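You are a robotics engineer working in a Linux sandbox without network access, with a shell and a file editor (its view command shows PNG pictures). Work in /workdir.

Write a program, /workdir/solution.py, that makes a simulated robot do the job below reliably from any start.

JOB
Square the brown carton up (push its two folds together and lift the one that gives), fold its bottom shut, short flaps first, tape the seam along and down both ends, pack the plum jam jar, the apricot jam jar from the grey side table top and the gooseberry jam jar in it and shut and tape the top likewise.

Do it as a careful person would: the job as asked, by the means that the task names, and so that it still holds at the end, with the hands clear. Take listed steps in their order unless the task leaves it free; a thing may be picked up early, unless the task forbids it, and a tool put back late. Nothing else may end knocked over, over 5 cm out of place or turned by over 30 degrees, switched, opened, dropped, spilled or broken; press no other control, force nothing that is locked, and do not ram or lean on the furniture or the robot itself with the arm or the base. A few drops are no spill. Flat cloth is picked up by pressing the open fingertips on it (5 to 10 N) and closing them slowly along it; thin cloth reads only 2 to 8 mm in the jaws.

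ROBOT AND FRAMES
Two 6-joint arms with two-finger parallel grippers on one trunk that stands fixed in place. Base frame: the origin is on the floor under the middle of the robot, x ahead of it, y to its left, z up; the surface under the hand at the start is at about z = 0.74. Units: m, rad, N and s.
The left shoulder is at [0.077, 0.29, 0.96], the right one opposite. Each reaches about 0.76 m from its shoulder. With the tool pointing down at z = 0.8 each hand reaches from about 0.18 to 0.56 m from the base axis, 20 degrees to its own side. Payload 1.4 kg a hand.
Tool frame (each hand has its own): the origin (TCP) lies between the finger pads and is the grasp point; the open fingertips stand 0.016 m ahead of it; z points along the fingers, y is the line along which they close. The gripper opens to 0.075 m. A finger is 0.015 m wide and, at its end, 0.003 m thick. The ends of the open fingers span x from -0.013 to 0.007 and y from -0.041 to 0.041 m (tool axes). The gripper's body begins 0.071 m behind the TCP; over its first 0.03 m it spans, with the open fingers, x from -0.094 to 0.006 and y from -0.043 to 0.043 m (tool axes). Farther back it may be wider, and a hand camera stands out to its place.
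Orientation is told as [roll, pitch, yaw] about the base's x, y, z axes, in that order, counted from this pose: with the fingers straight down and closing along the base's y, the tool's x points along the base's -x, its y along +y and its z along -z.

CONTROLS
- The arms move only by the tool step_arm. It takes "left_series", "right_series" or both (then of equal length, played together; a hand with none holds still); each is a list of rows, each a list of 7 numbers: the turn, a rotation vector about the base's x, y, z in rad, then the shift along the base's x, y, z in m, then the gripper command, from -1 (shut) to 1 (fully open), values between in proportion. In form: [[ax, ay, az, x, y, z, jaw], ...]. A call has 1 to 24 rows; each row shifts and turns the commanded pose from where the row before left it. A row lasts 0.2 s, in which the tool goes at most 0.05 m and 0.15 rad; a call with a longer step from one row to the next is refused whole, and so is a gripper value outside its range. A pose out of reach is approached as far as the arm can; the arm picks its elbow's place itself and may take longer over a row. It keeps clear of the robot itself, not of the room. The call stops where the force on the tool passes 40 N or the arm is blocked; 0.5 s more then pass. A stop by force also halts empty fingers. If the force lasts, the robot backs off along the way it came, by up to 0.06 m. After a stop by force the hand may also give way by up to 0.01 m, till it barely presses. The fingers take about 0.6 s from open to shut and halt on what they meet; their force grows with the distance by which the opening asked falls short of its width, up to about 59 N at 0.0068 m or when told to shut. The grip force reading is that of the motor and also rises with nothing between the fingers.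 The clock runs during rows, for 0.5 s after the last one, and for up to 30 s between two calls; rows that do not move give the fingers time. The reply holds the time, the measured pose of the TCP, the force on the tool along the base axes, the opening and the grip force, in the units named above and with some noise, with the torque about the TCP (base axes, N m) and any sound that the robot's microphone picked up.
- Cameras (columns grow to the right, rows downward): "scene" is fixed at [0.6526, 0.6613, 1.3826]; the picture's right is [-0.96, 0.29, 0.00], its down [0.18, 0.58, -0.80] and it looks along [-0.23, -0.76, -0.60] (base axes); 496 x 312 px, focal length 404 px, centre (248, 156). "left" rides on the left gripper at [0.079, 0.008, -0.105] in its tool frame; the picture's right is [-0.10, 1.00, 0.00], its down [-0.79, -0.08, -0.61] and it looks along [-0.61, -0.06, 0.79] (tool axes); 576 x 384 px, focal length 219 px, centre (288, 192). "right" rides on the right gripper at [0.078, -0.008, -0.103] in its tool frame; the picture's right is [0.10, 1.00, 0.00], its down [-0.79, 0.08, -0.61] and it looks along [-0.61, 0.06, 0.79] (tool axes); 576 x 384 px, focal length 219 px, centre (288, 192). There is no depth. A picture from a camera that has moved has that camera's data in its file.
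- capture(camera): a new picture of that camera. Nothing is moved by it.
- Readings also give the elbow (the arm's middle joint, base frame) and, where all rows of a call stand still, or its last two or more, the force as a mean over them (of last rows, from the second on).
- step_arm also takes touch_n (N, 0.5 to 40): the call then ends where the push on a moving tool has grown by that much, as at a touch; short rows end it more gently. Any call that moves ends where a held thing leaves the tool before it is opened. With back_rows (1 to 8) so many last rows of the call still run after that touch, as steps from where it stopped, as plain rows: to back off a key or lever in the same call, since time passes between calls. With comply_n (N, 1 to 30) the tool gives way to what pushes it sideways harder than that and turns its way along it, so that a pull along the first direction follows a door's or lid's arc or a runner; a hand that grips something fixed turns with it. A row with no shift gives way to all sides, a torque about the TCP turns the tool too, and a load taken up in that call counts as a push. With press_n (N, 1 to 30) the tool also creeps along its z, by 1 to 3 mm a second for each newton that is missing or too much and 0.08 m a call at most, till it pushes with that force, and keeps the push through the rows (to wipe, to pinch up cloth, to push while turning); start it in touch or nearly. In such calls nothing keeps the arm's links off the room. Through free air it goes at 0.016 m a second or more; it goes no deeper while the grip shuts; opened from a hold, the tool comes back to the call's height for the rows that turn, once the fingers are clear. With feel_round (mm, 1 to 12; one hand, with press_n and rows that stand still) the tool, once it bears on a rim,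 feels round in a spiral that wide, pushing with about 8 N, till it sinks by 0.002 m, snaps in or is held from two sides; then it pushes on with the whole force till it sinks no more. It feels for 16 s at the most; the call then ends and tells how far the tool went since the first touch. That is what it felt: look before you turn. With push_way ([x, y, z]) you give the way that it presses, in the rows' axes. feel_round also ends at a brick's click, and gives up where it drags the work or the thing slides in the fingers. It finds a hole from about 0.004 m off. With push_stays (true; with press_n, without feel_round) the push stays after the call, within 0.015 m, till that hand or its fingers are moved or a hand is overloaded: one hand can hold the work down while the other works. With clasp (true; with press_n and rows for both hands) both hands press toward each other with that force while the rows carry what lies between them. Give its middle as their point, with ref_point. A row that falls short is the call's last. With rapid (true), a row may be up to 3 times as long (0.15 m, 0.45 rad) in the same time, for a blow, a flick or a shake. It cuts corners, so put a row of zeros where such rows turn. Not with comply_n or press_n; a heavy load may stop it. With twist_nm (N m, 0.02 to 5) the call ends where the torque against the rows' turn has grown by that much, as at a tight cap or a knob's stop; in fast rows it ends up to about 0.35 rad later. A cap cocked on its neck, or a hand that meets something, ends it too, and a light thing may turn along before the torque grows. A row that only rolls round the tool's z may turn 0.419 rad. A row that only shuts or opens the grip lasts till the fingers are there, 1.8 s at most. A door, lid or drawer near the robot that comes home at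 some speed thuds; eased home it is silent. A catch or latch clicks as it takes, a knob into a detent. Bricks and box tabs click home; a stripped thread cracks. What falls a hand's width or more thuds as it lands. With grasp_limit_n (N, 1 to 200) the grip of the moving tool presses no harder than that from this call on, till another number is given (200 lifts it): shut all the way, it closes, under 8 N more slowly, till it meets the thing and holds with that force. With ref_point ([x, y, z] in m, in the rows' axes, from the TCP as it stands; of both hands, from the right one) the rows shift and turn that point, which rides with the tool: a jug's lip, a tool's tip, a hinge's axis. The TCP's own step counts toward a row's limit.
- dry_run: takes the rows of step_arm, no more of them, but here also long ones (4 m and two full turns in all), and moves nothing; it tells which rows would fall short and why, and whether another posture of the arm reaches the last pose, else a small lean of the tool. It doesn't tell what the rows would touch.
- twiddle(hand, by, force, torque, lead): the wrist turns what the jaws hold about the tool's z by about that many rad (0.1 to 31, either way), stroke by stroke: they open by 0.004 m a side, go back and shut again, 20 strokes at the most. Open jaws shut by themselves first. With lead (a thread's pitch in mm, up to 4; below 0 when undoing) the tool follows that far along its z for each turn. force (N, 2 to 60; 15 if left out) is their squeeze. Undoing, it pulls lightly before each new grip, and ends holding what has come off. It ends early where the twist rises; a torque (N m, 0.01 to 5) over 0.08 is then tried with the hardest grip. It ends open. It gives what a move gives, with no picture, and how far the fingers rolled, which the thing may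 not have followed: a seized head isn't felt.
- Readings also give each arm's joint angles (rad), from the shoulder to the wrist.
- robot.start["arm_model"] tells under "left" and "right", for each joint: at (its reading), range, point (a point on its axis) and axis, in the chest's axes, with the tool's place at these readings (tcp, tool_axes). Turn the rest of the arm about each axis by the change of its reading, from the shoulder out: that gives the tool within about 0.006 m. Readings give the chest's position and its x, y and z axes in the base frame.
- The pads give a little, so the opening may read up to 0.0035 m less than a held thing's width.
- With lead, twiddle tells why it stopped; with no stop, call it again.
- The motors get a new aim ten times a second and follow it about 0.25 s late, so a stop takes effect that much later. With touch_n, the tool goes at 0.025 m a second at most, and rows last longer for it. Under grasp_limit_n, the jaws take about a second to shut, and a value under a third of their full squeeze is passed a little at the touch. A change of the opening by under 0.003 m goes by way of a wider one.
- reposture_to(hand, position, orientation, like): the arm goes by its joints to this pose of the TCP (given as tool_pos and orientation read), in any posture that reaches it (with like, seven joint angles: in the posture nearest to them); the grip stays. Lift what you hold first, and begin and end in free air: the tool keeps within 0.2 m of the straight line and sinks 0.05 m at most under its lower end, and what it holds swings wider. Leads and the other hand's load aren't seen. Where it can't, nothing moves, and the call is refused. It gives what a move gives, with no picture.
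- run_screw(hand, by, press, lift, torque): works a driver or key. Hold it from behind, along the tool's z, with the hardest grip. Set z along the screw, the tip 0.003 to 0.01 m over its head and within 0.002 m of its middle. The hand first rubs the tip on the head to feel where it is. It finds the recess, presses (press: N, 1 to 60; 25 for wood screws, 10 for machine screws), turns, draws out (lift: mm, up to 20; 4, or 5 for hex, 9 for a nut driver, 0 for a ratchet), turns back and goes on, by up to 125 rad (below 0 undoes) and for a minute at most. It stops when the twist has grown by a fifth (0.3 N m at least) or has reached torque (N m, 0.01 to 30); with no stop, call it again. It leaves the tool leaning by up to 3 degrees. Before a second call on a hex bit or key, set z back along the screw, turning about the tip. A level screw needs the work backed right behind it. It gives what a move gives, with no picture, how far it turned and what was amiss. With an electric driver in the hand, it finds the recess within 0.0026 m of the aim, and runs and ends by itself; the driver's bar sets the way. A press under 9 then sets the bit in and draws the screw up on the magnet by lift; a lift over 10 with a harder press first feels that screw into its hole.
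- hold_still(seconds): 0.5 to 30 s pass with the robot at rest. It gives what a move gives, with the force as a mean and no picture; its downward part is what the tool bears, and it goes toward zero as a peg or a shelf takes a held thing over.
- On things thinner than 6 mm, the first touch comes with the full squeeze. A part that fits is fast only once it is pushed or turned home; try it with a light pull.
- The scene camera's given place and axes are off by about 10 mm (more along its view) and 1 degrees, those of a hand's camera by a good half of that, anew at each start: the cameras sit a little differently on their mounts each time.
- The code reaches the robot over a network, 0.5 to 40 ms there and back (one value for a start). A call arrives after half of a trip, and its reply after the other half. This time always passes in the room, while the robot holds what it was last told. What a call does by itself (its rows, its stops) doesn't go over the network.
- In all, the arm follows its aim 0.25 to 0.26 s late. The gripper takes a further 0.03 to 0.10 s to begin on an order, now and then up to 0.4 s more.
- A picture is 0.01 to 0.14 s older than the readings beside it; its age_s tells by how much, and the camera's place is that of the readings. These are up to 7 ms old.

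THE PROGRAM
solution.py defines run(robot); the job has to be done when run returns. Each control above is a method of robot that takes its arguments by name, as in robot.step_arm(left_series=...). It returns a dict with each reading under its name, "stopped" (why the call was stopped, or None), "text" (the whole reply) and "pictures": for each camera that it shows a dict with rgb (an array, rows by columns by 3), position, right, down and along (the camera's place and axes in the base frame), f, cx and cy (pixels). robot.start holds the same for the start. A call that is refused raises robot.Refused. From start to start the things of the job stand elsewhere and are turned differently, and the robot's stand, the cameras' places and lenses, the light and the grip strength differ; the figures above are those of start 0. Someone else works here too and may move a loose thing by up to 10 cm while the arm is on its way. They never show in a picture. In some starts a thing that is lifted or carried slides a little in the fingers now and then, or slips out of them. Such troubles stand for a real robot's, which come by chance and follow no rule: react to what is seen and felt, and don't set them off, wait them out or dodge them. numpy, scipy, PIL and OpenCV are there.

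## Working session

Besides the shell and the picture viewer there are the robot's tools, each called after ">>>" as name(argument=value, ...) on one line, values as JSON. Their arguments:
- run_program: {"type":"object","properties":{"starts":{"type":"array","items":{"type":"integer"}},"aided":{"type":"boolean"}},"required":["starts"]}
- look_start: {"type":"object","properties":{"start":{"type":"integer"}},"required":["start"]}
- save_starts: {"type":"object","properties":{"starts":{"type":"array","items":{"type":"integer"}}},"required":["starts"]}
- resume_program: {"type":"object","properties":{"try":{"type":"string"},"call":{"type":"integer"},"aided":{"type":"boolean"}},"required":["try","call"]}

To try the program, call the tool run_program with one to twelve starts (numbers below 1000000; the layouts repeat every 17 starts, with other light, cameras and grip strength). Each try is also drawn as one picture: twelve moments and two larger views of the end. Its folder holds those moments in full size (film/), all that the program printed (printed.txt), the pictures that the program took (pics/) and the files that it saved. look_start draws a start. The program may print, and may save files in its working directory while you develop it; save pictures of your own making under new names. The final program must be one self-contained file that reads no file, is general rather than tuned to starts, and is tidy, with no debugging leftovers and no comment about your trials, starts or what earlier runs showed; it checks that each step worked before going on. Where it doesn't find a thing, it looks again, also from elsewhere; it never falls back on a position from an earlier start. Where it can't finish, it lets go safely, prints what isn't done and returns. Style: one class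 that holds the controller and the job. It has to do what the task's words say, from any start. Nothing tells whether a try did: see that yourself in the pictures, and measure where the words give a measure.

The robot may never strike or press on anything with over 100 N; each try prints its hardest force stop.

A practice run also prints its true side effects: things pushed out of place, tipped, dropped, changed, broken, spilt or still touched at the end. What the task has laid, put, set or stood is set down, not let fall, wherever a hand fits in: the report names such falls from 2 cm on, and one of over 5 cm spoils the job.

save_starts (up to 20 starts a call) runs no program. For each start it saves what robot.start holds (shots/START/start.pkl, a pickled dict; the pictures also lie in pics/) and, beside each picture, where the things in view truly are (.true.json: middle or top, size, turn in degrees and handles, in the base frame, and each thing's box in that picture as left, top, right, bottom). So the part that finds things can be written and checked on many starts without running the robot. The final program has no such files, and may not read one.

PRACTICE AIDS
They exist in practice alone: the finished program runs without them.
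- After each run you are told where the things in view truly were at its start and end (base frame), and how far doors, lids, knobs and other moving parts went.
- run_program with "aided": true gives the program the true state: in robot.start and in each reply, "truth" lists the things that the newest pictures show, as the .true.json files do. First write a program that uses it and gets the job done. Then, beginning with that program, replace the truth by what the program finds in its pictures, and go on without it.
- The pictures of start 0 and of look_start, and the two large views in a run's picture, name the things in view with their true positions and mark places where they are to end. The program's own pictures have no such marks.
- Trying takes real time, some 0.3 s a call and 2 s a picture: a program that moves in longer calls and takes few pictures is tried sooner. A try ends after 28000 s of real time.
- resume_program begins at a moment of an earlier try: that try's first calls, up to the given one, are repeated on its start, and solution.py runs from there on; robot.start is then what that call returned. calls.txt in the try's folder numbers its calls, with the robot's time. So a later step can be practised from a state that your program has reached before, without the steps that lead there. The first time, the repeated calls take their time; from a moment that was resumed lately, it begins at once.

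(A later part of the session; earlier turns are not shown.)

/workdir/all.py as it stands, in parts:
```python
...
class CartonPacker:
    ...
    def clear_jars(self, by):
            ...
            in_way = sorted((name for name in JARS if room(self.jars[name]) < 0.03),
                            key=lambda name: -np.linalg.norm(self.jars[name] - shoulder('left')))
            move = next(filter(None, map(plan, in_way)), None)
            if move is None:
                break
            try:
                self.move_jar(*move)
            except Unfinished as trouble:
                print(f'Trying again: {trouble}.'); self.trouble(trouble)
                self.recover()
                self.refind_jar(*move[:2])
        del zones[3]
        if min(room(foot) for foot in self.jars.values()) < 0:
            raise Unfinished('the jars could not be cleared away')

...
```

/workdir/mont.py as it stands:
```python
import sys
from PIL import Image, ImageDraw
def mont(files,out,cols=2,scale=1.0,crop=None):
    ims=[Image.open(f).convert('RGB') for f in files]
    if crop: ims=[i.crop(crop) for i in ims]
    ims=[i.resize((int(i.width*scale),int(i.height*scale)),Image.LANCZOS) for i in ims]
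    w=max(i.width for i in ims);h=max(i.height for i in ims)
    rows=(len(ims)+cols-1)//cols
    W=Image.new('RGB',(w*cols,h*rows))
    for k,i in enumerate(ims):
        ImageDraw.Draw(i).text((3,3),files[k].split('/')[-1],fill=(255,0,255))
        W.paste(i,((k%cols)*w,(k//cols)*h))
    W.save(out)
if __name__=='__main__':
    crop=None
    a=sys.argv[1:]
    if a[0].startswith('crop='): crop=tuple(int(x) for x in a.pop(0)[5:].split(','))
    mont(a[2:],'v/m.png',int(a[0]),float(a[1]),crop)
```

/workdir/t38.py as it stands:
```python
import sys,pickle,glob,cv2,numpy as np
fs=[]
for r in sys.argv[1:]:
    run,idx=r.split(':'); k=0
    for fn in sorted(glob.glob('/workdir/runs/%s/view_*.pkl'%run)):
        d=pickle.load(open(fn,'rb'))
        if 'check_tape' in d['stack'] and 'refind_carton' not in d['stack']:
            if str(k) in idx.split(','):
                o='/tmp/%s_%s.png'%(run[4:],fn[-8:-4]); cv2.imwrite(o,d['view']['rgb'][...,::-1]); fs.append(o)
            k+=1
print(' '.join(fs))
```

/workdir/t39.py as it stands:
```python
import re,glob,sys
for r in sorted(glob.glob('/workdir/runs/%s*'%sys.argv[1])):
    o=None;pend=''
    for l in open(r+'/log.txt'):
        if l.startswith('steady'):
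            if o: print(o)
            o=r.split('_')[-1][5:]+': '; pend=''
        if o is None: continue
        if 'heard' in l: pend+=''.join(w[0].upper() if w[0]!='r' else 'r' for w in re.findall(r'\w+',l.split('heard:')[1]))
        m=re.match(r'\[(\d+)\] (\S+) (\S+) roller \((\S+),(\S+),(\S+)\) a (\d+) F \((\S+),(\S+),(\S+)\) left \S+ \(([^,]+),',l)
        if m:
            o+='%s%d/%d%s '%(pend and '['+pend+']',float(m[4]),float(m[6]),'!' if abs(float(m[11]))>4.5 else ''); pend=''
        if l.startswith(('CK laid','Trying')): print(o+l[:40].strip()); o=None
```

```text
found:71 gun:89 placed:152 opened:206 squared:206 standing:226 short:257 overfolded:301 long:340 half:363 edge:370 down:376 laid:388 
!394 the tape does not lie as it should @check_tape<shut_and_tape
 overfolded:409 long:458 half:478 edge:485 down:493 laid:505 taped:512 flipped:551 plum:591 apricot:636 gooseberry:673 packed:680 short:711 overfolded:736 
!770 a flap does not give @strokes<fold_long<shut_and_tape
 short:836 overfolded:859 long:923 half:948 edge:955 down:965 
!971 the tape was cut on the way @tape_seam<shut_and_tape
 overfolded:1005 long:1054 half:1080 edge:1087 down:1093 
!1099 the tape was cut on the way @tape_seam<shut_and_tape
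 overfolded:1119 long:1169 half:1188 edge:1195 down:1203 
!1209 the tape was cut on the way @tape_seam<shut_and_tape
 cpu 126

start 22: the program ran to its end; ended at 905 s after 485 calls; force stops 0; side effects: none; picture: runs/079_start22/film.png
truly, at the start (base frame, m): brown carton middle [0.315, -0.321, 0.742], turned -133.0 degrees; plum jam jar middle [0.542, -0.253, 0.771], turned -81.0 degrees; brown carton inside top [0.284, -0.292, 0.813], turned -133.0 degrees; apricot jam jar middle [0.47, -0.18, 0.771], turned -118.0 degrees; gooseberry jam jar middle [0.606, -0.074, 0.771], turned -56.0 degrees; brown carton left wall middle [0.335, -0.299, 0.748], turned to 2.0 degrees (shut 90.0, open 0.0); brown carton left bottom flap middle [0.277, -0.245, 0.748], turned to 0.0 degrees (shut 90.0, open 0.0); brown carton front bottom flap middle [0.254, -0.264, 0.742], turned to 0.0 degrees (shut 90.0, open 0.0); brown carton left top flap middle [0.393, -0.354, 0.748], turned to 0.0 degrees (shut 90.0, open 0.0); brown carton back wall middle [0.219, -0.423, 0.751], turned to 178.0 degrees (shut 90.0, open 0.0); brown carton front top flap middle [0.376, -0.379, 0.742], turned to 0.0 degrees (shut 90.0, open 0.0); brown carton back bottom flap middle [0.158, -0.366, 0.751], turned to 0.0 degrees (shut 90.0, open 0.0); brown carton back top flap middle [0.28, -0.481, 0.751], turned to 0.0 degrees (shut 90.0, open 0.0); carton leaflet middle [0.508, -0.559, 0.873], turned -134.0 degrees; red tape gun middle [0.11, -0.567, 0.769], turned -39.0 degrees
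truly, at the end (base frame, m): brown carton middle [0.468, -0.264, 0.843], turned 50.0 degrees; gooseberry jam jar middle [0.665, -0.04, 0.771], turned -38.0 degrees; brown carton front top flap middle [0.405, -0.209, 0.843], turned to 1.3 degrees (shut 90.0, open 0.0); red tape gun middle [0.104, -0.608, 0.769], turned -11.0 degrees; carton leaflet middle [0.51, -0.56, 0.873], turned -134.0 degrees; brown carton left top flap middle [0.451, -0.161, 0.944], turned to 1.5 degrees (shut 90.0, open 0.0); brown carton left wall middle [0.512, -0.213, 0.945], turned to 87.2 degrees (shut 90.0, open 0.0); brown carton right bottom flap middle [0.551, -0.233, 0.777], turned to 91.5 degrees (shut 90.0, open 0.0); brown carton back bottom flap middle [0.575, -0.213, 0.842], turned to 90.1 degrees (shut 90.0, open 0.0); brown carton right top flap middle [0.457, -0.154, 0.743], turned to 1.3 degrees (shut 90.0, open 0.0); brown carton right wall middle [0.518, -0.205, 0.742], turned to 87.2 degrees (shut 90.0, open 0.0); brown carton back top flap middle [0.497, -0.101, 0.844], turned to 1.3 degrees (shut 90.0, open 0.0); brown carton back wall middle [0.561, -0.154, 0.844], turned to 92.8 degrees (shut 90.0, open 0.0)
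truly, parts that move: brown carton left wall turns from 90 (shut) to 0 (open) degrees: 2 at the start, 2 to 134.9 on the way, 87.2 at the end; brown carton left bottom flap turns from 90 (shut) to 0 (open) degrees: 0 at the start, 0 to 153.8 on the way, 89.9 at the end; brown carton front bottom flap turns from 90 (shut) to 0 (open) degrees: 0 at the start, -0.1 to 90.4 on the way, 90.2 at the end; brown carton left top flap turns from 90 (shut) to 0 (open) degrees: 0 at the start, -0.2 to 1.7 on the way, 1.5 at the end; brown carton back wall turns from 90 (shut) to 0 (open) degrees: 178 at the start, 45.1 to 178 on the way, 92.8 at the end; brown carton front top flap turns from 90 (shut) to 0 (open) degrees: 0 at the start, 0 to 2.6 on the way, 1.3 at the end; brown carton back bottom flap turns from 90 (shut) to 0 (open) degrees: 0 at the start, -5 to 90.4 on the way, 90.1 at the end; brown carton back top flap turns from 90 (shut) to 0 (open) degrees: 0 at the start, -1.6 to 2.3 on the way, 1.3 at the end
Stopped: no flap to carry the carton by is in reach. Not done: turning the carton over, packing the plum jam j
found:70 gun:89 placed:172 opened:222 squared:222 standing:241 short:268 overfolded:324 long:364 half:385 edge:392 down:399 laid:411 taped:418 
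!439 no flap to carry the carton by is in reach @carry_carton<stand_at_station
 
!457 the fingers missed the flap @carry_carton<stand_at_station
 
!467 no flap to carry the carton by is in reach @carry_carton<stand_at_station
 
!477 no flap to carry the carton by is in reach @carry_carton<stand_at_station
 cpu 72

start 23: the program ran to its end; ended at 1965 s after 1159 calls; force stops 0; side effects: none; picture: runs/079_start23/film.png
truly, at the start (base frame, m): plum jam jar middle [0.366, -0.002, 0.771], turned -140.0 degrees; brown carton inside top [0.226, -0.139, 0.813], turned -133.0 degrees; apricot jam jar middle [0.605, -0.09, 0.771], turned -138.0 degrees; gooseberry jam jar middle [0.486, -0.129, 0.771], turned 179.0 degrees; carton leaflet middle [0.445, -0.421, 0.873], turned -133.0 degrees; brown carton front top flap middle [0.319, -0.225, 0.742], turned to 0.0 degrees (shut 90.0, open 0.0); brown carton back top flap middle [0.223, -0.327, 0.751], turned to 0.0 degrees (shut 90.0, open 0.0); brown carton left bottom flap middle [0.219, -0.091, 0.748], turned to 0.0 degrees (shut 90.0, open 0.0); brown carton left top flap middle [0.336, -0.2, 0.748], turned to 0.0 degrees (shut 90.0, open 0.0); brown carton front bottom flap middle [0.196, -0.111, 0.742], turned to 0.0 degrees (shut 90.0, open 0.0); brown carton back wall middle [0.162, -0.27, 0.751], turned to 178.0 degrees (shut 90.0, open 0.0); brown carton left wall middle [0.278, -0.146, 0.748], turned to 2.0 degrees (shut 90.0, open 0.0); brown carton back bottom flap middle [0.101, -0.213, 0.751], turned to 0.0 degrees (shut 90.0, open 0.0); red tape gun middle [0.116, -0.524, 0.769], turned -40.0 degrees
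truly, at the end (base frame, m): brown carton middle [0.436, 0.013, 0.79], turned -44.0 degrees; apricot jam jar middle [0.391, -0.044, 0.775], turned 125.0 degrees; carton leaflet middle [0.445, -0.421, 0.873], turned -133.0 degrees; red tape gun middle [0.094, -0.529, 0.769], turned -15.0 degrees; brown carton back top flap middle [0.359, -0.073, 0.859], turned to 53.2 degrees (shut 90.0, open 0.0); brown carton back wall middle [0.339, -0.093, 0.79], turned to 91.8 degrees (shut 90.0, open 0.0); brown carton right top flap middle [0.434, -0.087, 0.833], turned to 92.0 degrees (shut 90.0, open 0.0); brown carton right wall middle [0.461, -0.111, 0.79], turned to 88.2 degrees (shut 90.0, open 0.0); brown carton left wall middle [0.314, 0.031, 0.79], turned to 88.2 degrees (shut 90.0, open 0.0)
truly, parts that move: brown carton front top flap turns from 90 (shut) to 0 (open) degrees: 0 at the start, -7 to 67.3 on the way, 35.3 at the end; brown carton back top flap turns from 90 (shut) to 0 (open) degrees: 0 at the start, -29 to 90.4 on the way, 53.2 at the end; brown carton left bottom flap turns from 90 (shut) to 0 (open) degrees: 0 at the start, 0 to 152.2 on the way, 89.7 at the end; brown carton left top flap turns from 90 (shut) to 0 (open) degrees: 0 at the start, 0 to 109.4 on the way, 87.4 at the end; brown carton front bottom flap turns from 90 (shut) to 0 (open) degrees: 0 at the start, -0.1 to 90.4 on the way, 90 at the end; brown carton back wall turns from 90 (shut) to 0 (open) degrees: 178 at the start, 45.9 to 178 on the way, 91.8 at the end; brown carton left wall turns from 90 (shut) to 0 (open) degrees: 2 at the start, 2 to 134.1 on the way, 88.2 at the end; brown carton back bottom flap turns from 90 (shut) to 0 (open) degrees: 0 at the start, -8.8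 to 90.5 on the way, 90 at the end
Stopped: a flap does not give. Not done: shutting and taping the top.
found:70 gun:102 placed:280 opened:334 squared:334 standing:353 short:382 overfolded:428 long:464 half:488 edge:495 down:503 laid:516 taped:523 flipped:563 
!583 the plum slipped out of the fingers @travel<move_jar<fetch_jar<pack_jar
 
!611 the plum jar has been moved @take_jar<move_jar<fetch_jar<pack_jar
 plum:665 apricot:705 gooseberry:740 
!741 a move was cut short: out of reach @travel<look_at<seek<refind_carton
 packed:752 short:783 overfolded:808 
!845 the carton is not where it was @confirm<confirm_carton<straddle<fold_long<shut_and_tape
 short:909 overfolded:934 
!965 a flap does not give @strokes<fold_long<shut_and_tape
 overfolded:980 
!1001 a flap does not give @strokes<fold_long<shut_and_tape
 short:1066 overfolded:1090 
!1151 a flap does not give @strokes<fold_long<shut_and_tape
 cpu 108

start 25: the program ran to its end; ended at 1114 s after 622 calls; force stops 0; side effects: none; picture: runs/079_start25/film.png
truly, at the start (base frame, m): brown carton middle [0.428, -0.23, 0.742], turned -135.0 degrees; plum jam jar middle [0.544, -0.103, 0.771], turned -46.0 degrees; brown carton inside top [0.398, -0.2, 0.813], turned -135.0 degrees; apricot jam jar middle [0.622, -0.168, 0.771], turned 146.0 degrees; gooseberry jam jar middle [0.511, 0.038, 0.771], turned -129.0 degrees; brown carton back bottom flap middle [0.27, -0.269, 0.751], turned to 0.0 degrees (shut 90.0, open 0.0); brown carton back wall middle [0.329, -0.329, 0.751], turned to 178.0 degrees (shut 90.0, open 0.0); brown carton front bottom flap middle [0.369, -0.171, 0.742], turned to 0.0 degrees (shut 90.0, open 0.0); brown carton left bottom flap middle [0.393, -0.152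, 0.748], turned to 0.0 degrees (shut 90.0, open 0.0); brown carton left wall middle [0.449, -0.209, 0.748], turned to 2.0 degrees (shut 90.0, open 0.0); brown carton back top flap middle [0.388, -0.388, 0.751], turned to 0.0 degrees (shut 90.0, open 0.0); brown carton front top flap middle [0.487, -0.289, 0.742], turned to 0.0 degrees (shut 90.0, open 0.0); brown carton left top flap middle [0.506, -0.265, 0.748], turned to 0.0 degrees (shut 90.0, open 0.0); dish cloth middle [0.628, 0.459, 0.915], its own corners [[0.589, 0.464, 0.901], [0.59, 0.39, 0.903], [0.731, 0.415, 0.901], [0.598, 0.585, 0.901]], 39% lying open; red tape gun middle [0.237, -0.546, 0.769], turned -39.0 degrees; carton leaflet middle [0.597, -0.498, 0.873], turned -135.0 degrees
truly, at the end (base frame, m): brown carton middle [0.496, -0.165, 0.859], turned -4.0 degrees; plum jam jar middle [0.698, -0.026, 0.771], turned -45.0 degrees; brown carton inside top [0.502, -0.093, 0.901], turned -4.0 degrees; apricot jam jar middle [0.63, 0.048, 0.771], turned 165.0 degrees; gooseberry jam jar middle [0.706, 0.155, 0.771], turned -78.0 degrees; red tape gun middle [0.21, -0.576, 0.769], turned 5.0 degrees; carton leaflet middle [0.597, -0.498, 0.873], turned -135.0 degrees; brown carton front bottom flap middle [0.499, -0.129, 0.907], turned to 90.3 degrees (shut 90.0, open 0.0); brown carton left bottom flap middle [0.439, -0.09, 0.903], turned to 89.9 degrees (shut 90.0, open 0.0); brown carton left wall middle [0.403, -0.085, 0.859], turned to 87.3 degrees (shut 90.0, open 0.0); brown carton front top flap middle [0.496, -0.164, 0.775], turned to 1.1 degrees (shut 90.0, open 0.0); brown carton left top flap middle [0.403, -0.085, 0.779], turned to 0.0 degrees (shut 90.0, open 0.0); brown carton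 back bottom flap middle [0.511, -0.058, 0.907], turned to 90.3 degrees (shut 90.0, open 0.0); brown carton right bottom flap middle [0.571, -0.097, 0.903], turned to 89.9 degrees (shut 90.0, open 0.0)
truly, parts that move: brown carton back bottom flap turns from 90 (shut) to 0 (open) degrees: 0 at the start, -2.1 to 90.3 on the way, 90.3 at the end; brown carton back wall turns from 90 (shut) to 0 (open) degrees: 178 at the start, 45.2 to 178 on the way, 92.7 at the end; brown carton front bottom flap turns from 90 (shut) to 0 (open) degrees: 0 at the start, -2.4 to 90.4 on the way, 90.3 at the end; brown carton left bottom flap turns from 90 (shut) to 0 (open) degrees: 0 at the start, 0 to 152.5 on the way, 89.9 at the end; brown carton left wall turns from 90 (shut) to 0 (open) degrees: 2 at the start, 2 to 134.8 on the way, 87.3 at the end; brown carton back top flap turns from 90 (shut) to 0 (open) degrees: 0 at the start, -1.7 to 0.9 on the way, 0.3 at the end; brown carton front top flap turns from 90 (shut) to 0 (open) degrees: 0 at the start, -0.1 to 2.9 on the way, 1.1 at the end; brown carton left top flap turns from 90 (shut) to 0 (open) degrees: 0 at the start, 0 to 0 on the way, 0 at the end
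Stopped: a move was cut short: out of reach. Not done: shutting and taping the bottom, turning the carton over
found:71 gun:89 placed:159 opened:211 squared:211 standing:231 short:260 overfolded:306 long:346 half:365 edge:372 down:379 laid:391 
!397 the tape does not lie as it should @check_tape<shut_and_tape
 overfolded:412 long:457 
!475 the right arm does not reach that far @draw<tape_seam<shut_and_tape
 overfolded:496 long:543 half:567 edge:574 down:582 
!589 the tape was cut on the way @tape_seam<shut_and_tape
 overfolded:611 
!613 a move was cut short: out of reach @travel<straddle<fold_long<shut_and_tape
 cpu 73

start 26: the program ran to its end; ended at 772 s after 490 calls; force stops 0; side effects: none; picture: runs/079_start26/film.png
truly, at the start (base frame, m): brown carton middle [0.463, -0.194, 0.742], turned -135.0 degrees; plum jam jar middle [0.6, -0.095, 0.771], turned 144.0 degrees; brown carton inside top [0.433, -0.165, 0.813], turned -135.0 degrees; apricot jam jar middle [0.771, -0.179, 0.771], turned 136.0 degrees; gooseberry jam jar middle [0.723, -0.094, 0.771], turned -141.0 degrees; brown carton back wall middle [0.364, -0.293, 0.751], turned to 178.0 degrees (shut 90.0, open 0.0); brown carton back top flap middle [0.424, -0.353, 0.751], turned to 0.0 degrees (shut 90.0, open 0.0); brown carton back bottom flap middle [0.305, -0.234, 0.751], turned to 0.0 degrees (shut 90.0, open 0.0); brown carton right bottom flap middle [0.286, -0.258, 0.744], turned to -0.0 degrees (shut 90.0, open 0.0); red tape gun middle [0.272, -0.511, 0.769], turned -39.0 degrees; brown carton front top flap middle [0.522, -0.254, 0.742], turned to 0.0 degrees (shut 90.0, open 0.0); brown carton left wall middle [0.484, -0.173, 0.748], turned to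 2.0 degrees (shut 90.0, open 0.0); brown carton front bottom flap middle [0.404, -0.135, 0.742], turned to 0.0 degrees (shut 90.0, open 0.0); brown carton left top flap middle [0.541, -0.23, 0.748], turned to 0.0 degrees (shut 90.0, open 0.0); brown carton left bottom flap middle [0.428, -0.117, 0.748], turned to 0.0 degrees (shut 90.0, open 0.0); carton leaflet middle [0.632, -0.462, 0.873], turned -135.0 degrees
truly, at the end (base frame, m): brown carton middle [0.484, -0.101, 0.859], turned 148.0 degrees; plum jam jar middle [0.577, 0.053, 0.771], turned 157.0 degrees; brown carton inside top [0.447, -0.162, 0.901], turned 148.0 degrees; apricot jam jar middle [0.658, -0.01, 0.771], turned 153.0 degrees; gooseberry jam jar middle [0.723, -0.094, 0.771], turned -141.0 degrees; red tape gun middle [0.219, -0.509, 0.769], turned 11.0 degrees; brown carton back wall middle [0.403, -0.22, 0.859], turned to 92.8 degrees (shut 90.0, open 0.0); brown carton back bottom flap middle [0.418, -0.196, 0.928], turned to 53.2 degrees (shut 90.0, open 0.0); brown carton back top flap middle [0.404, -0.219, 0.775], turned to 1.6 degrees (shut 90.0, open 0.0); brown carton right bottom flap middle [0.387, -0.127, 0.901], turned to 92.8 degrees (shut 90.0, open 0.0); brown carton left bottom flap middle [0.501, -0.194, 0.902], turned to 92.5 degrees (shut 90.0, open 0.0); brown carton right wall middle [0.357, -0.107, 0.859], turned to 87.2 degrees (shut 90.0, open 0.0); brown carton left wall middle [0.53, -0.214, 0.859], turned to 87.2 degrees (shut 90.0, open 0.0); brown carton front bottom flap middle [0.469, -0.126, 0.929], turned to 52.7 degrees (shut 90.0, open 0.0); brown carton right top flap middle [0.357, -0.107, 0.779], turned to -0.0 degrees (shut 90.0, open 0.0); brown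 carton left top flap middle [0.53, -0.214, 0.779], turned to -0.0 degrees (shut 90.0, open 0.0)
truly, parts that move: brown carton back wall turns from 90 (shut) to 0 (open) degrees: 178 at the start, 46.1 to 178 on the way, 92.8 at the end; brown carton back top flap turns from 90 (shut) to 0 (open) degrees: 0 at the start, 0 to 6.1 on the way, 1.6 at the end; brown carton back bottom flap turns from 90 (shut) to 0 (open) degrees: 0 at the start, -5.3 to 90.5 on the way, 53.2 at the end; brown carton right bottom flap turns from 90 (shut) to 0 (open) degrees: -0 at the start, -0 to 153.4 on the way, 92.8 at the end; brown carton front top flap turns from 90 (shut) to 0 (open) degrees: 0 at the start, -2 to 3.3 on the way, -0 at the end; brown carton left wall turns from 90 (shut) to 0 (open) degrees: 2 at the start, 2 to 133.9 on the way, 87.2 at the end; brown carton front bottom flap turns from 90 (shut) to 0 (open) degrees: 0 at the start, -0.1 to 90.4 on the way, 52.7 at the end; brown carton left top flap turns from 90 (shut) to 0 (open) degrees: 0 at the start, 0 to 0 on the way, -0 at the end
Stopped: a move was cut short: stopped in row 7 (left hand): the arm was blocked (hand on something outside); 
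found:71 gun:91 placed:127 opened:181 squared:181 standing:202 short:232 overfolded:276 
!310 a move was cut short: stopped in row 4 (left hand): the arm was blocke @fold_long<shut_and_tape
 overfolded:325 
!366 a move was cut short: stopped in row 4 (left hand): the arm was blocke @fold_long<shut_and_tape
 overfolded:381 
!427 a move was cut short: stopped in row 4 (left hand): the arm was blocke @fold_long<shut_and_tape
 overfolded:442 
!482 a move was cut short: stopped in row 7 (left hand): the arm was blocke @fold_long<shut_and_tape
 cpu 49

start 27: the program ran to its end; ended at 1581 s after 955 calls; force stops 0; side effects: none; picture: runs/079_start27/film.png
truly, at the start (base frame, m): brown carton middle [0.428, -0.301, 0.742], turned -135.0 degrees; plum jam jar middle [0.648, -0.273, 0.771], turned 22.0 degrees; brown carton inside top [0.398, -0.271, 0.813], turned -135.0 degrees; apricot jam jar middle [0.618, -0.1, 0.771], turned 148.0 degrees; gooseberry jam jar middle [0.745, -0.19, 0.771], turned -95.0 degrees; brown carton back bottom flap middle [0.27, -0.34, 0.751], turned to 0.0 degrees (shut 90.0, open 0.0); brown carton front bottom flap middle [0.369, -0.241, 0.742], turned to 0.0 degrees (shut 90.0, open 0.0); brown carton right bottom flap middle [0.251, -0.364, 0.744], turned to -0.0 degrees (shut 90.0, open 0.0); brown carton left bottom flap middle [0.393, -0.223, 0.748], turned to 0.0 degrees (shut 90.0, open 0.0); brown carton back wall middle [0.329, -0.399, 0.751], turned to 178.0 degrees (shut 90.0, open 0.0); brown carton left wall middle [0.449, -0.279, 0.748], turned to 2.0 degrees (shut 90.0, open 0.0); brown carton back top flap middle [0.388, -0.459, 0.751], turned to 0.0 degrees (shut 90.0, open 0.0); brown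 carton front top flap middle [0.487, -0.36, 0.742], turned to 0.0 degrees (shut 90.0, open 0.0); brown carton left top flap middle [0.506, -0.336, 0.748], turned to 0.0 degrees (shut 90.0, open 0.0); red tape gun middle [0.237, -0.617, 0.769], turned -39.0 degrees; carton leaflet middle [0.597, -0.568, 0.873], turned -135.0 degrees
truly, at the end (base frame, m): brown carton middle [0.45, -0.183, 0.79], turned -23.0 degrees; brown carton back top flap middle [0.408, -0.297, 0.866], turned to 38.5 degrees (shut 90.0, open 0.0); brown carton back wall middle [0.399, -0.317, 0.79], turned to 92.5 degrees (shut 90.0, open 0.0); brown carton left top flap middle [0.364, -0.223, 0.839], turned to 82.5 degrees (shut 90.0, open 0.0); brown carton left wall middle [0.331, -0.21, 0.79], turned to 87.5 degrees (shut 90.0, open 0.0); brown carton right top flap middle [0.485, -0.278, 0.832], turned to 92.8 degrees (shut 90.0, open 0.0); red tape gun middle [0.208, -0.641, 0.769], turned 5.0 degrees; brown carton front top flap middle [0.45, -0.184, 0.874], turned to 1.4 degrees (shut 90.0, open 0.0); brown carton right wall middle [0.518, -0.29, 0.79], turned to 87.5 degrees (shut 90.0, open 0.0); carton leaflet middle [0.597, -0.568, 0.873], turned -135.0 degrees
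truly, parts that move: brown carton back bottom flap turns from 90 (shut) to 0 (open) degrees: 0 at the start, -13 to 90.4 on the way, 90 at the end; brown carton front bottom flap turns from 90 (shut) to 0 (open) degrees: 0 at the start, -0.1 to 90.4 on the way, 90 at the end; brown carton right bottom flap turns from 90 (shut) to 0 (open) degrees: -0 at the start, -0 to 155.3 on the way, 90.3 at the end; brown carton left bottom flap turns from 90 (shut) to 0 (open) degrees: 0 at the start, 0 to 153.7 on the way, 89.7 at the end; brown carton back wall turns from 90 (shut) to 0 (open) degrees: 178 at the start, 46.5 to 178 on the way, 92.5 at the end; brown carton left wall turns from 90 (shut) to 0 (open) degrees: 2 at the start, 2 to 133.5 on the way, 87.5 at the end; brown carton back top flap turns from 90 (shut) to 0 (open) degrees: 0 at the start, -1.5 to 79.4 on the way, 38.5 at the end; brown carton front top flap turns from 90 (shut) to 0 (open) degrees: 0 at the start, -5.1 to 9.4 on the way, 1.4 at the end
Stopped: the tape did not catch on the end wall. Not done: shutting and taping the top.
found:69 gun:88 placed:138 opened:190 squared:190 standing:213 short:241 overfolded:287 long:331 half:352 edge:359 down:366 laid:378 taped:386 flipped:427 plum:461 apricot:496 
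!501 the gooseberry jar has been moved @take_jar<move_jar<fetch_jar<pack_jar
 
!525 the gooseberry jar has been moved @take_jar<move_jar<fetch_jar<pack_jar
 gooseberry:574 packed:582 short:614 overfolded:640 
!674 a flap does not give @strokes<fold_long<shut_and_tape
 short:740 overfolded:766 
!798 a flap does not give @strokes<fold_long<shut_and_tape
 overfolded:813 
!849 a flap does not give @strokes<fold_long<shut_and_tape
 overfolded:865 long:922 
!941 the tape did not catch on the end wall @tape_seam<shut_and_tape
 cpu 85

start 28: the program ran to its end; ended at 922 s after 512 calls; force stops 2, the hardest at 40 N; side effects: none; picture: runs/079_start28/film.png
truly, at the start (base frame, m): plum jam jar middle [0.58, 0.004, 0.771], turned -61.0 degrees; brown carton inside top [0.428, -0.1, 0.813], turned -158.0 degrees; apricot jam jar middle [0.694, 0.144, 0.771], turned -174.0 degrees; gooseberry jam jar middle [0.541, 0.09, 0.771], turned -60.0 degrees; brown carton back wall middle [0.313, -0.192, 0.751], turned to 178.0 degrees (shut 90.0, open 0.0); brown carton back top flap middle [0.344, -0.269, 0.751], turned to 0.0 degrees (shut 90.0, open 0.0); brown carton back bottom flap middle [0.282, -0.114, 0.751], turned to 0.0 degrees (shut 90.0, open 0.0); brown carton right bottom flap middle [0.256, -0.128, 0.744], turned to -0.0 degrees (shut 90.0, open 0.0); brown carton front top flap middle [0.474, -0.217, 0.742], turned to 0.0 degrees (shut 90.0, open 0.0); brown carton left wall middle [0.471, -0.128, 0.748], turned to 2.0 degrees (shut 90.0, open 0.0); brown carton left top flap middle [0.501, -0.202, 0.748], turned to 0.0 degrees (shut 90.0, open 0.0); brown carton front bottom flap middle [0.412, -0.062, 0.742], turned to 0.0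 degrees (shut 90.0, open 0.0); brown carton left bottom flap middle [0.441, -0.054, 0.748], turned to 0.0 degrees (shut 90.0, open 0.0); red tape gun middle [0.257, -0.435, 0.769], turned -45.0 degrees; carton leaflet middle [0.67, -0.292, 0.873], turned -131.0 degrees
truly, at the end (base frame, m): brown carton middle [0.52, 0.013, 0.859], turned -179.0 degrees; plum jam jar middle [0.578, 0.199, 0.771], turned -42.0 degrees; brown carton inside top [0.521, -0.059, 0.901], turned -179.0 degrees; apricot jam jar middle [0.694, 0.144, 0.771], turned -174.0 degrees; gooseberry jam jar middle [0.681, 0.237, 0.771], turned -42.0 degrees; red tape gun middle [0.248, -0.467, 0.769], turned 15.0 degrees; brown carton back wall middle [0.516, -0.131, 0.859], turned to 92.7 degrees (shut 90.0, open 0.0); brown carton right wall middle [0.416, -0.061, 0.859], turned to 87.3 degrees (shut 90.0, open 0.0); brown carton right bottom flap middle [0.452, -0.062, 0.901], turned to 93.7 degrees (shut 90.0, open 0.0); brown carton back bottom flap middle [0.516, -0.095, 0.907], turned to 90.4 degrees (shut 90.0, open 0.0); brown carton back top flap middle [0.516, -0.132, 0.775], turned to -1.3 degrees (shut 90.0, open 0.0); brown carton right top flap middle [0.416, -0.061, 0.779], turned to -0.0 degrees (shut 90.0, open 0.0); carton leaflet middle [0.67, -0.292, 0.873], turned -131.0 degrees
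truly, parts that move: brown carton back wall turns from 90 (shut) to 0 (open) degrees: 178 at the start, 45.1 to 178 on the way, 92.7 at the end; brown carton back top flap turns from 90 (shut) to 0 (open) degrees: 0 at the start, -1.3 to 4.7 on the way, -1.3 at the end; brown carton back bottom flap turns from 90 (shut) to 0 (open) degrees: 0 at the start, -3.8 to 90.5 on the way, 90.4 at the end; brown carton right bottom flap turns from 90 (shut) to 0 (open) degrees: -0 at the start, -0 to 154.5 on the way, 93.7 at the end; brown carton front top flap turns from 90 (shut) to 0 (open) degrees: 0 at the start, -3.1 to 1.9 on the way, 1.4 at the end; brown carton left wall turns from 90 (shut) to 0 (open) degrees: 2 at the start, 2 to 134.9 on the way, 87.3 at the end; brown carton left top flap turns from 90 (shut) to 0 (open) degrees: 0 at the start, 0 to 0 on the way, 0 at the end; brown carton front bottom flap turns from 90 (shut) to 0 (open) degrees: 0 at the start, -2.7 to 90.4 on the way, 90.4 at the end
Stopped: a move was cut short: out of reach. Not done: shutting and taping the bottom, turning the carton over
found:71 gun:91 placed:143 opened:196 squared:196 standing:216 short:249 overfolded:296 long:334 
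!338 a move was cut short: stopped in row 7 (right hand): the force on the  @take_gun
 half:363 edge:370 down:378 laid:390 
!396 the tape does not lie as it should @check_tape<shut_and_tape
 overfolded:411 long:458 
!466 a move was cut short: stopped in row 21 (right hand): the force on the @travel<tape_seam<shut_and_tape
 overfolded:487 
!489 a move was cut short: out of reach @travel<straddle<fold_long<shut_and_tape
 overfolded:503 
!505 a move was cut short: out of reach @travel<straddle<fold_long<shut_and_tape
 cpu 68

start 29: the program ran to its end; ended at 2055 s after 1191 calls; force stops 0; side effects: none; picture: runs/079_start29/film.png
truly, at the start (base frame, m): plum jam jar middle [0.463, 0.022, 0.771], turned -134.0 degrees; brown carton inside top [0.312, -0.137, 0.813], turned -148.0 degrees; apricot jam jar middle [0.606, -0.069, 0.771], turned 139.0 degrees; gooseberry jam jar middle [0.46, -0.079, 0.771], turned -151.0 degrees; carton leaflet middle [0.529, -0.408, 0.873], turned -134.0 degrees; brown carton left top flap middle [0.402, -0.224, 0.748], turned to 0.0 degrees (shut 90.0, open 0.0); brown carton front top flap middle [0.379, -0.243, 0.742], turned to 0.0 degrees (shut 90.0, open 0.0); dish cloth middle [0.522, 0.494, 0.915], its own corners [[0.483, 0.5, 0.901], [0.484, 0.426, 0.903], [0.625, 0.45, 0.901], [0.492, 0.62, 0.901]], 39% lying open; brown carton back top flap middle [0.261, -0.318, 0.751], turned to 0.0 degrees (shut 90.0, open 0.0); brown carton left wall middle [0.36, -0.156, 0.748], turned to 2.0 degrees (shut 90.0, open 0.0); brown carton back wall middle [0.216, -0.247, 0.751], turned to 178.0 degrees (shut 90.0, open 0.0); brown carton left bottom flap middle [0.317, -0.089, 0.748], turned to 0.0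 degrees (shut 90.0, open 0.0); brown carton front bottom flap middle [0.289, -0.102, 0.742], turned to 0.0 degrees (shut 90.0, open 0.0); brown carton back bottom flap middle [0.171, -0.176, 0.751], turned to 0.0 degrees (shut 90.0, open 0.0); red tape gun middle [0.127, -0.445, 0.769], turned -39.0 degrees
truly, at the end (base frame, m): brown carton middle [0.464, -0.017, 0.79], turned -45.0 degrees; red tape gun middle [0.156, -0.534, 0.769], turned -8.0 degrees; carton leaflet middle [0.529, -0.408, 0.873], turned -134.0 degrees; brown carton back wall middle [0.367, -0.124, 0.79], turned to 92.6 degrees (shut 90.0, open 0.0); light switch rocker middle [0.519, -0.589, 1.193], turned to 7.0 degrees (shut -7.0, open 7.0); brown carton back top flap middle [0.392, -0.098, 0.838], turned to 90.1 degrees (shut 90.0, open 0.0); brown carton right top flap middle [0.461, -0.118, 0.833], turned to 92.3 degrees (shut 90.0, open 0.0); brown carton right wall middle [0.488, -0.142, 0.79], turned to 87.4 degrees (shut 90.0, open 0.0); brown carton left top flap middle [0.37, -0.023, 0.834], turned to 89.9 degrees (shut 90.0, open 0.0); brown carton front top flap middle [0.439, -0.043, 0.838], turned to 90.2 degrees (shut 90.0, open 0.0)
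truly, parts that move: brown carton left top flap turns from 90 (shut) to 0 (open) degrees: 0 at the start, -1.4 to 109.4 on the way, 89.9 at the end; brown carton front top flap turns from 90 (shut) to 0 (open) degrees: 0 at the start, -1.9 to 90.3 on the way, 90.2 at the end; brown carton back top flap turns from 90 (shut) to 0 (open) degrees: 0 at the start, -0.7 to 90.4 on the way, 90.1 at the end; brown carton left wall turns from 90 (shut) to 0 (open) degrees: 2 at the start, 2 to 134.6 on the way, 87.4 at the end; brown carton back wall turns from 90 (shut) to 0 (open) degrees: 178 at the start, 45.4 to 178 on the way, 92.6 at the end; brown carton left bottom flap turns from 90 (shut) to 0 (open) degrees: 0 at the start, 0 to 154.2 on the way, 89.7 at the end; brown carton front bottom flap turns from 90 (shut) to 0 (open) degrees: 0 at the start, -0.1 to 90.4 on the way, 90 at the end; brown carton back bottom flap turns from 90 (shut) to 0 (open) degrees: 0 at the start, -6.8 to 90.5 on the way, 90 at the end
Stopped: the tape was cut on the way. Not done: shutting and taping the top.

!77 the gooseberry jar is not to be seen @seek<refind_jar<find_things
 found:158 gun:176 
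!186 the apricot jar has been moved @take_jar<move_jar
 placed:302 opened:355 squared:355 standing:375 short:406 overfolded:464 long:508 half:530 edge:537 down:545 laid:557 taped:564 flipped:602 
!606 the plum jar has been moved @take_jar<move_jar<fetch_jar<pack_jar
 plum:659 apricot:701 gooseberry:720 packed:727 short:757 overfolded:781 
!839 a flap does not give @strokes<fold_long<shut_and_tape
 overfolded:854 long:903 half:922 edge:929 down:936 
!942 the tape was cut on the way @tape_seam<shut_and_tape
 overfolded:962 long:1011 half:1035 edge:1042 down:1050 
!1056 the tape was cut on the way @tape_seam<shut_and_tape
 overfolded:1089 long:1137 half:1156 edge:1163 down:1171 
!1177 the tape was cut on the way @tape_seam<shut_and_tape
 cpu 127

start 31: the program ran to its end; ended at 1563 s after 905 calls; force stops 0; side effects: none; picture: runs/079_start31/film.png
truly, at the start (base frame, m): plum jam jar middle [0.648, 0.026, 0.771], turned -31.0 degrees; brown carton inside top [0.398, -0.2, 0.813], turned -135.0 degrees; apricot jam jar middle [0.463, -0.077, 0.771], turned 134.0 degrees; gooseberry jam jar middle [0.737, -0.073, 0.771], turned -44.0 degrees; brown carton back bottom flap middle [0.27, -0.269, 0.751], turned to 0.0 degrees (shut 90.0, open 0.0); brown carton back wall middle [0.329, -0.329, 0.751], turned to 178.0 degrees (shut 90.0, open 0.0); brown carton right bottom flap middle [0.251, -0.293, 0.744], turned to -0.0 degrees (shut 90.0, open 0.0); brown carton front bottom flap middle [0.369, -0.17, 0.742], turned to 0.0 degrees (shut 90.0, open 0.0); brown carton left bottom flap middle [0.393, -0.152, 0.748], turned to 0.0 degrees (shut 90.0, open 0.0); brown carton left wall middle [0.449, -0.208, 0.748], turned to 2.0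 degrees (shut 90.0, open 0.0); brown carton back top flap middle [0.388, -0.388, 0.751], turned to 0.0 degrees (shut 90.0, open 0.0); brown carton front top flap middle [0.487, -0.289, 0.742], turned to 0.0 degrees (shut 90.0, open 0.0); brown carton left top flap middle [0.506, -0.265, 0.748], turned to 0.0 degrees (shut 90.0, open 0.0); red tape gun middle [0.237, -0.546, 0.769], turned -39.0 degrees; carton leaflet middle [0.597, -0.497, 0.873], turned -135.0 degrees
truly, at the end (base frame, m): brown carton middle [0.404, -0.186, 0.79], turned 134.0 degrees; red tape gun middle [0.21, -0.578, 0.769], turned 4.0 degrees; brown carton front top flap middle [0.429, -0.161, 0.838], turned to 90.3 degrees (shut 90.0, open 0.0); brown carton left top flap middle [0.498, -0.182, 0.833], turned to 91.3 degrees (shut 90.0, open 0.0); carton leaflet middle [0.597, -0.497, 0.873], turned -135.0 degrees; brown carton right top flap middle [0.408, -0.085, 0.834], turned to 89.9 degrees (shut 90.0, open 0.0); brown carton front bottom flap middle [0.43, -0.161, 0.742], turned to 90.0 degrees (shut 90.0, open 0.0); brown carton back top flap middle [0.477, -0.106, 0.838], turned to 90.3 degrees (shut 90.0, open 0.0); brown carton right wall middle [0.382, -0.06, 0.79], turned to 87.3 degrees (shut 90.0, open 0.0); brown carton back wall middle [0.503, -0.081, 0.79], turned to 92.7 degrees (shut 90.0, open 0.0)
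truly, parts that move: brown carton back bottom flap turns from 90 (shut) to 0 (open) degrees: 0 at the start, -1.5 to 90.4 on the way, 90 at the end; brown carton back wall turns from 90 (shut) to 0 (open) degrees: 178 at the start, 45.2 to 178 on the way, 92.7 at the end; brown carton right bottom flap turns from 90 (shut) to 0 (open) degrees: -0 at the start, -0 to 150.6 on the way, 89.7 at the end; brown carton front bottom flap turns from 90 (shut) to 0 (open) degrees: 0 at the start, -0.1 to 90.4 on the way, 90 at the end; brown carton left bottom flap turns from 90 (shut) to 0 (open) degrees: 0 at the start, 0 to 152.3 on the way, 89.7 at the end; brown carton left wall turns from 90 (shut) to 0 (open) degrees: 2 at the start, 2 to 134.8 on the way, 87.3 at the end; brown carton back top flap turns from 90 (shut) to 0 (open) degrees: 0 at the start, -1.2 to 90.3 on the way, 90.3 at the end; brown carton front top flap turns from 90 (shut) to 0 (open) degrees: 0 at the start, -1.3 to 90.4 on the way, 90.3 at the end
Done: the carton holds 3 jars and is taped at both ends.
found:71 gun:90 
!101 the apricot slipped out of the fingers @take_jar<move_jar
 placed:140 opened:193 squared:193 standing:214 short:243 overfolded:286 long:333 half:357 edge:364 down:371 laid:384 taped:391 flipped:429 plum:470 apricot:508 gooseberry:547 packed:554 short:584 overfolded:609 
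!640 a move was cut short: stopped in row 4 (left hand): the arm was blocke @back_out<strokes<fold_long<shut_and_tape
 overfolded:655 
!677 a flap does not give @strokes<fold_long<shut_and_tape
 short:744 overfolded:770 long:846 half:869 edge:876 down:882 laid:894 taped:901 cpu 85

start 33: the program ran to its end; ended at 1779 s after 985 calls; force stops 0; side effects: none; picture: runs/079_start33/film.png
truly, at the start (base frame, m): brown carton middle [0.416, -0.263, 0.742], turned -141.0 degrees; plum jam jar middle [0.561, -0.167, 0.771], turned 132.0 degrees; brown carton inside top [0.39, -0.231, 0.813], turned -141.0 degrees; apricot jam jar middle [0.782, -0.21, 0.771], turned -147.0 degrees; gooseberry jam jar middle [0.557, -0.038, 0.771], turned 15.0 degrees; brown carton back wall middle [0.307, -0.351, 0.751], turned to 178.0 degrees (shut 90.0, open 0.0); brown carton back top flap middle [0.359, -0.416, 0.751], turned to 0.0 degrees (shut 90.0, open 0.0); brown carton left wall middle [0.44, -0.245, 0.748], turned to 2.0 degrees (shut 90.0, open 0.0); brown carton back bottom flap middle [0.254, -0.285, 0.751], turned to 0.0 degrees (shut 90.0, open 0.0); brown carton front top flap middle [0.468, -0.329, 0.742], turned to 0.0 degrees (shut 90.0, open 0.0); brown carton front bottom flap middle [0.364, -0.198, 0.742], turned to 0.0 degrees (shut 90.0, open 0.0); brown carton left top flap middle [0.489, -0.307, 0.748], turned to 0.0 degrees (shut 90.0, open 0.0); brown carton left bottom flap middle [0.39, -0.182, 0.748], turned to 0.0 degrees (shut 90.0, open 0.0); brown carton right bottom flap middle [0.233, -0.307, 0.744], turned to -0.0 degrees (shut 90.0, open 0.0); carton leaflet middle [0.563, -0.512, 0.873], turned -131.0 degrees
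truly, at the end (base frame, m): brown carton middle [0.51, -0.133, 0.79], turned -49.0 degrees; brown carton back wall middle [0.406, -0.232, 0.79], turned to 92.8 degrees (shut 90.0, open 0.0); brown carton back top flap middle [0.433, -0.209, 0.838], turned to 90.2 degrees (shut 90.0, open 0.0); red tape gun middle [0.18, -0.638, 0.769], turned -3.0 degrees; carton leaflet middle [0.561, -0.513, 0.873], turned -131.0 degrees; brown carton left top flap middle [0.416, -0.131, 0.834], turned to 90.0 degrees (shut 90.0, open 0.0); brown carton front top flap middle [0.483, -0.156, 0.838], turned to 90.3 degrees (shut 90.0, open 0.0); brown carton left wall middle [0.391, -0.106, 0.79], turned to 87.2 degrees (shut 90.0, open 0.0)
truly, parts that move: brown carton back wall turns from 90 (shut) to 0 (open) degrees: 178 at the start, 46.9 to 178 on the way, 92.8 at the end; brown carton back top flap turns from 90 (shut) to 0 (open) degrees: 0 at the start, -0.6 to 90.4 on the way, 90.2 at the end; brown carton left wall turns from 90 (shut) to 0 (open) degrees: 2 at the start, 2 to 133.1 on the way, 87.2 at the end; brown carton back bottom flap turns from 90 (shut) to 0 (open) degrees: 0 at the start, -1.5 to 90.4 on the way, 90 at the end; brown carton front top flap turns from 90 (shut) to 0 (open) degrees: 0 at the start, -3.1 to 90.3 on the way, 90.3 at the end; brown carton front bottom flap turns from 90 (shut) to 0 (open) degrees: 0 at the start, -0.1 to 90.4 on the way, 90 at the end; brown carton left top flap turns from 90 (shut) to 0 (open) degrees: 0 at the start, 0 to 109.3 on the way, 90 at the end; brown carton left bottom flap turns from 90 (shut) to 0 (open) degrees: 0 at the start, 0 to 149.6 on the way, 89.7 at the end
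Done: the carton holds 3 jars and is taped at both ends.
found:72 gun:91 placed:158 opened:210 squared:210 standing:231 short:262 overfolded:307 long:354 half:377 edge:384 down:391 laid:404 
!410 the tape does not lie as it should @check_tape<shut_and_tape
 overfolded:425 long:474 half:491 edge:498 down:505 laid:517 
!524 the tape does not lie as it should @check_tape<shut_and_tape
 overfolded:539 long:590 half:611 edge:618 down:625 laid:637 taped:645 flipped:685 plum:721 apricot:765 gooseberry:802 packed:809 short:841 overfolded:865 long:928 half:948 edge:955 down:962 laid:975 taped:982 cpu 100
```

```bash
cd /workdir; python t39.py 079 | sed 's/CK laid call/ok/; s/ t [0-9]* cpu.*//; s/Trying again: //' | cut -c1-175; for r in runs/079*; do echo -n "${r##*t}: "; grep '     tape ' $r/log.txt | sed 's/ \+tape //; s/left/L/; s/right/R/' | awk '$4>0.5 && $3<0.35*$4' | tr '\n' ';'; done
```

```text
19: -119/-52 -105/-51 [rr]-105/-2 -89/16 -89/18 [r]-89/12 [rr]-33/13 [rrrrrrr]79/12 [r]92/12 89/17 122/9 124/-15 [r]107/-12 [r]108/-45 107/-58 [S]110/-50 120/-55 153/-33 ok 36
19: -121/-52 [r]-109/-49 [Srr]-109/0 [r]-93/18 -92/18 -90/11 [rr]-31/12 [rrrrrrr]76/11! [r]93/12! 88/16! 119/12! 120/-13! [r]109/-15! [r]109/-44! [Sr]109/-58! [S]112/-50! 121/
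19: -123/-51 [r]-107/-49 [Srr]-107/-1 -90/16 -90/18 [r]-88/12 [rr]-32/13 [rrrrrrr]76/12! [r]92/12! 87/16! 121/10! 119/-14! [r]112/-15! [r]112/-43! [Sr]111/-58! [S]115/-49! 124
20: -120/-50 -106/-46 [rr]-104/-2 -92/19 -86/18 [r]-84/12 [rr]-35/12 [rrrrrr]82/12 [r]91/12 90/14 119/9 120/-14 [r]108/-13 [r]108/-41 108/-57 [S]111/-50 119/-52 150/-32 ok 382
20: -120/-51 -110/-51 [rr]-109/-3 -91/15 -92/18 [r]-92/13 [rr]-37/14 [rrrrrrr]80/13 [r]94/13 93/15 119/11 120/-14 [r]110/-13 [r]110/-43 109/-57 [S]113/-49 120/-52 150/-32 ok 4
20: -119/-51 -111/-50 [rr]-111/-2 [r]-92/18 -91/18 -91/16 [rr]-40/17 [rrrrrrr]82/15 [r]93/15 93/18 120/16 122/-15 [r]112/-11 [r]111/-43 111/-54 [S]111/-46 119/-53 153/-32 ok 6
20: -121/-51 [rSr]-112/-49 [r]-113/-2 [r]-94/15 -95/18 -94/11 [rr]-35/11 [rrrrrrr]79/11 [r]94/11 91/12 118/8 117/-14 [r]110/-15 [r]110/-41 [Sr]110/-57 [S]113/-51 118/-52 150/-
20: -122/-50 [r]-112/-48 [r]-113/-2 [r]-93/15 -96/17 -94/11 [rr]-35/11 [rrrrrrr]78/11 [r]93/11 90/14 117/8 117/-13 [r]111/-14 [r]111/-41 [Sr]110/-56 [S]114/-52 120/-53 149/-30
21: -120/-52 -110/-50 [rr]-110/-1 [r]-92/17 -91/19 -88/12 [rr]-30/13 [rrrrrrr]79/14 [r]92/14 89/17 123/11 121/-12 [r]102/-12 [r]103/-42 102/-56 [S]106/-49 114/-53 147/-30 ok 3
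21: -120/-49 -112/-48 [rr]-112/0 -98/19 -93/20 [r]-92/15 [rr]-30/15 [rrrrrr]80/16 [r]93/16 91/19 123/14 122/-12 [r]107/-11 [r]103/-43 102/-56 [S]104/-46 114/-52 145/-31 ok 505
21: -122/-52 [r]-111/-49 [Srr]-111/1 -95/15 -95/19 [r]-94/12 [rr]-33/12 [rrrrrr]77/13! [r]95/14! 91/17! 119/10! 117/-14! [r]106/-13 [rSr]106/-44 106/-57 [S]110/-49 118/-51! 14
21: -122/-53 [r]-109/-48 [Srr]-109/-1 [r]-96/17 -94/16 -92/13 [rrr]-33/13 [rrrrrr]77/14! [r]92/15! 86/18! 119/11! 119/-12! [r]109/-15 [r]109/-41 [Sr]109/-56 [S]112/-48 122/-53
22: -119/-53 [r]-110/-48 [r]-107/-4 [r]-86/15 -88/19 -88/9 [rr]-34/9 [rrrrrrr]80/10 [r]93/10 92/11 121/5 120/-14 [r]102/-9 [r]102/-40 102/-54 [S]105/-53 112/-55 145/-31 ok 411
23: -119/-48 -111/-49 [rr]-103/-3 -89/14 -81/18 [r]-81/10 [rr]-30/10 [rrrrrrr]83/11 92/11 92/12 121/10 120/-12 [r]106/-12 [r]106/-42 106/-54 [S]102/-55 115/-58 148/-31 ok 516
25: -122/-51 [r]-112/-48 [r]-112/-2 -91/17 -94/19 [r]-92/11 [rr]-32/11 [rrrrrrr]77/11 [r]94/11 92/14 120/9 121/-13 [r]100/-11 [r]100/-42 100/-55 [S]76/-55! 105/-57 141/-32 ok 
25: -130/-43 [r]-113/-48 the right arm does not rea
25: -122/-53 -111/-51 [rr]-56/19 [Sr]-36/19 -35/19 -32/10 -29/11 [rrrrrrr]80/10 [r]92/10 87/13 117/11 117/-13 [r]110/-20 [r]107/-44 107/-58 [S]108/-51 115/-54 147/-30 the tape
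27: -117/-51 -106/-52 [rr]-106/-4 [r]-84/17 -86/18 -85/11 [rr]-34/12 [rrrrrrr]81/13 [r]93/13 92/14 121/10 120/-12 [r]110/-10 [r]110/-41 110/-54 [S]113/-50 120/-54 151/-31 ok 3
28: -121/-53 -116/-49 [rr]-116/-2 -107/17 -101/17 [r]-100/13 [rrr]-32/13 [rrrrrrr]77/12 105/-10 105/4 122/10 120/-15 [r]100/-13 [r]101/-43 100/-55 [S]56/-62 106/-59! 143/-32! 
28: a move was cut short: stop
29: -121/-52 -113/-47 [rr]-113/1 -94/14 -94/16 -92/11 [rrr]-30/11 [rrrrrrr]79/12 94/12 92/15 121/6 121/-17 [r]103/-12 [r]103/-42 [S]88/-55 95/-52 105/-55 130/-34 ok 557
29: -119/-53 [r]-110/-47 [Srr]-110/-2 -93/14 -93/17 [r]-92/11 [rr]-33/11 [rrrrrrr]78/12 [r]91/13 89/15 120/8 119/-16 [r]108/-13 [rSr]108/-45 108/-60 [S]112/-51 123/-57 151/-34
29: -121/-55 [r]-110/-50 [Srr]-110/0 [r]-91/14 -90/16 -89/11 [rr]-30/11 [rrrrrrr]78/12 [r]94/12 92/15 122/5 121/-17 [r]108/-12 [r]108/-45 [Sr]108/-58 [S]112/-51 122/-55 150/-3
31: -120/-52 -109/-48 [rr]-109/-1 [r]-88/17 -88/18 -89/12 [rr]-31/13 [rrrrrrr]77/13 [r]92/13 87/16 122/9 121/-14 [r]105/-12 [r]105/-43 105/-54 [S]106/-50 117/-54 147/-31 ok 38
31: -118/-50 [rSr]-110/-49 [rr]-105/6 -83/18 -85/20 -82/10 [rr]-30/11 [rrrrr]79/11! [r]92/11 88/14! 121/12 119/-11 [r]106/-13 [r]107/-40 [Sr]107/-57 [S]110/-51 118/-54 148/-27
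33: -120/-52 -109/-49 [rr]-109/-4 -88/16 -90/17 [r]-91/11 [rr]-36/12 [rrrrrrr]78/14 [r]91/15 86/17 117/9 118/-15 [r]107/-9 [r]107/-40 107/-54 [S]109/-46 118/-51 146/-31 ok 404
33: -120/-51 [r]-108/-47 [rr]-86/8 -67/16 -69/20 [r]-66/8 [r]-33/8 [rrrrrr]77/11 [r]92/11 87/14 118/7 118/-13 [r]108/-11 [r]108/-41 107/-56 [S]109/-50 118/-53 147/-32 ok 517
33: -120/-50 [r]-109/-48 [r]-108/-2 [r]-89/18 -90/18 -89/9 [rrr]-34/11 [rrrrrr]77/13 [r]93/13 89/15 117/10 117/-13 [r]110/-13 [r]110/-39 108/-55 [S]110/-47 117/-51 147/-31 ok 
33: -118/-50 [r]-111/-46 [rr]-69/7 -50/19 -50/20 [r]-48/7 [r]-31/8 [rrrrrrr]78/10 [r]93/10 91/12 119/7 118/-11 [r]107/-13 [r]107/-40 [Sr]107/-59 [S]111/-52 118/-53 147/-30 ok 
19: 20: L 12 0.34 1.00 0.42;L 12 0.30 1.00 0.56;R 6 0.16 1.00 0.46;21: L 12 0.29 1.00 0.67;22: 23: 25: L 12 0.22 1.00 0.59;26: 27: 28: L 12 0.01 1.00 0.20;29: 31: 33: L 12 0.10 1.00 0.62;L 12 0.14 1.00 0.77;
```

```bash
cd /workdir; python mont.py crop=60,0,516,260 4 0.95 $(python t38.py 079_start20:0,1,2,3 079_start21:0,1 079_start33:0,1,2,3 079_start25:0,1)
```

```text
(no output)
```

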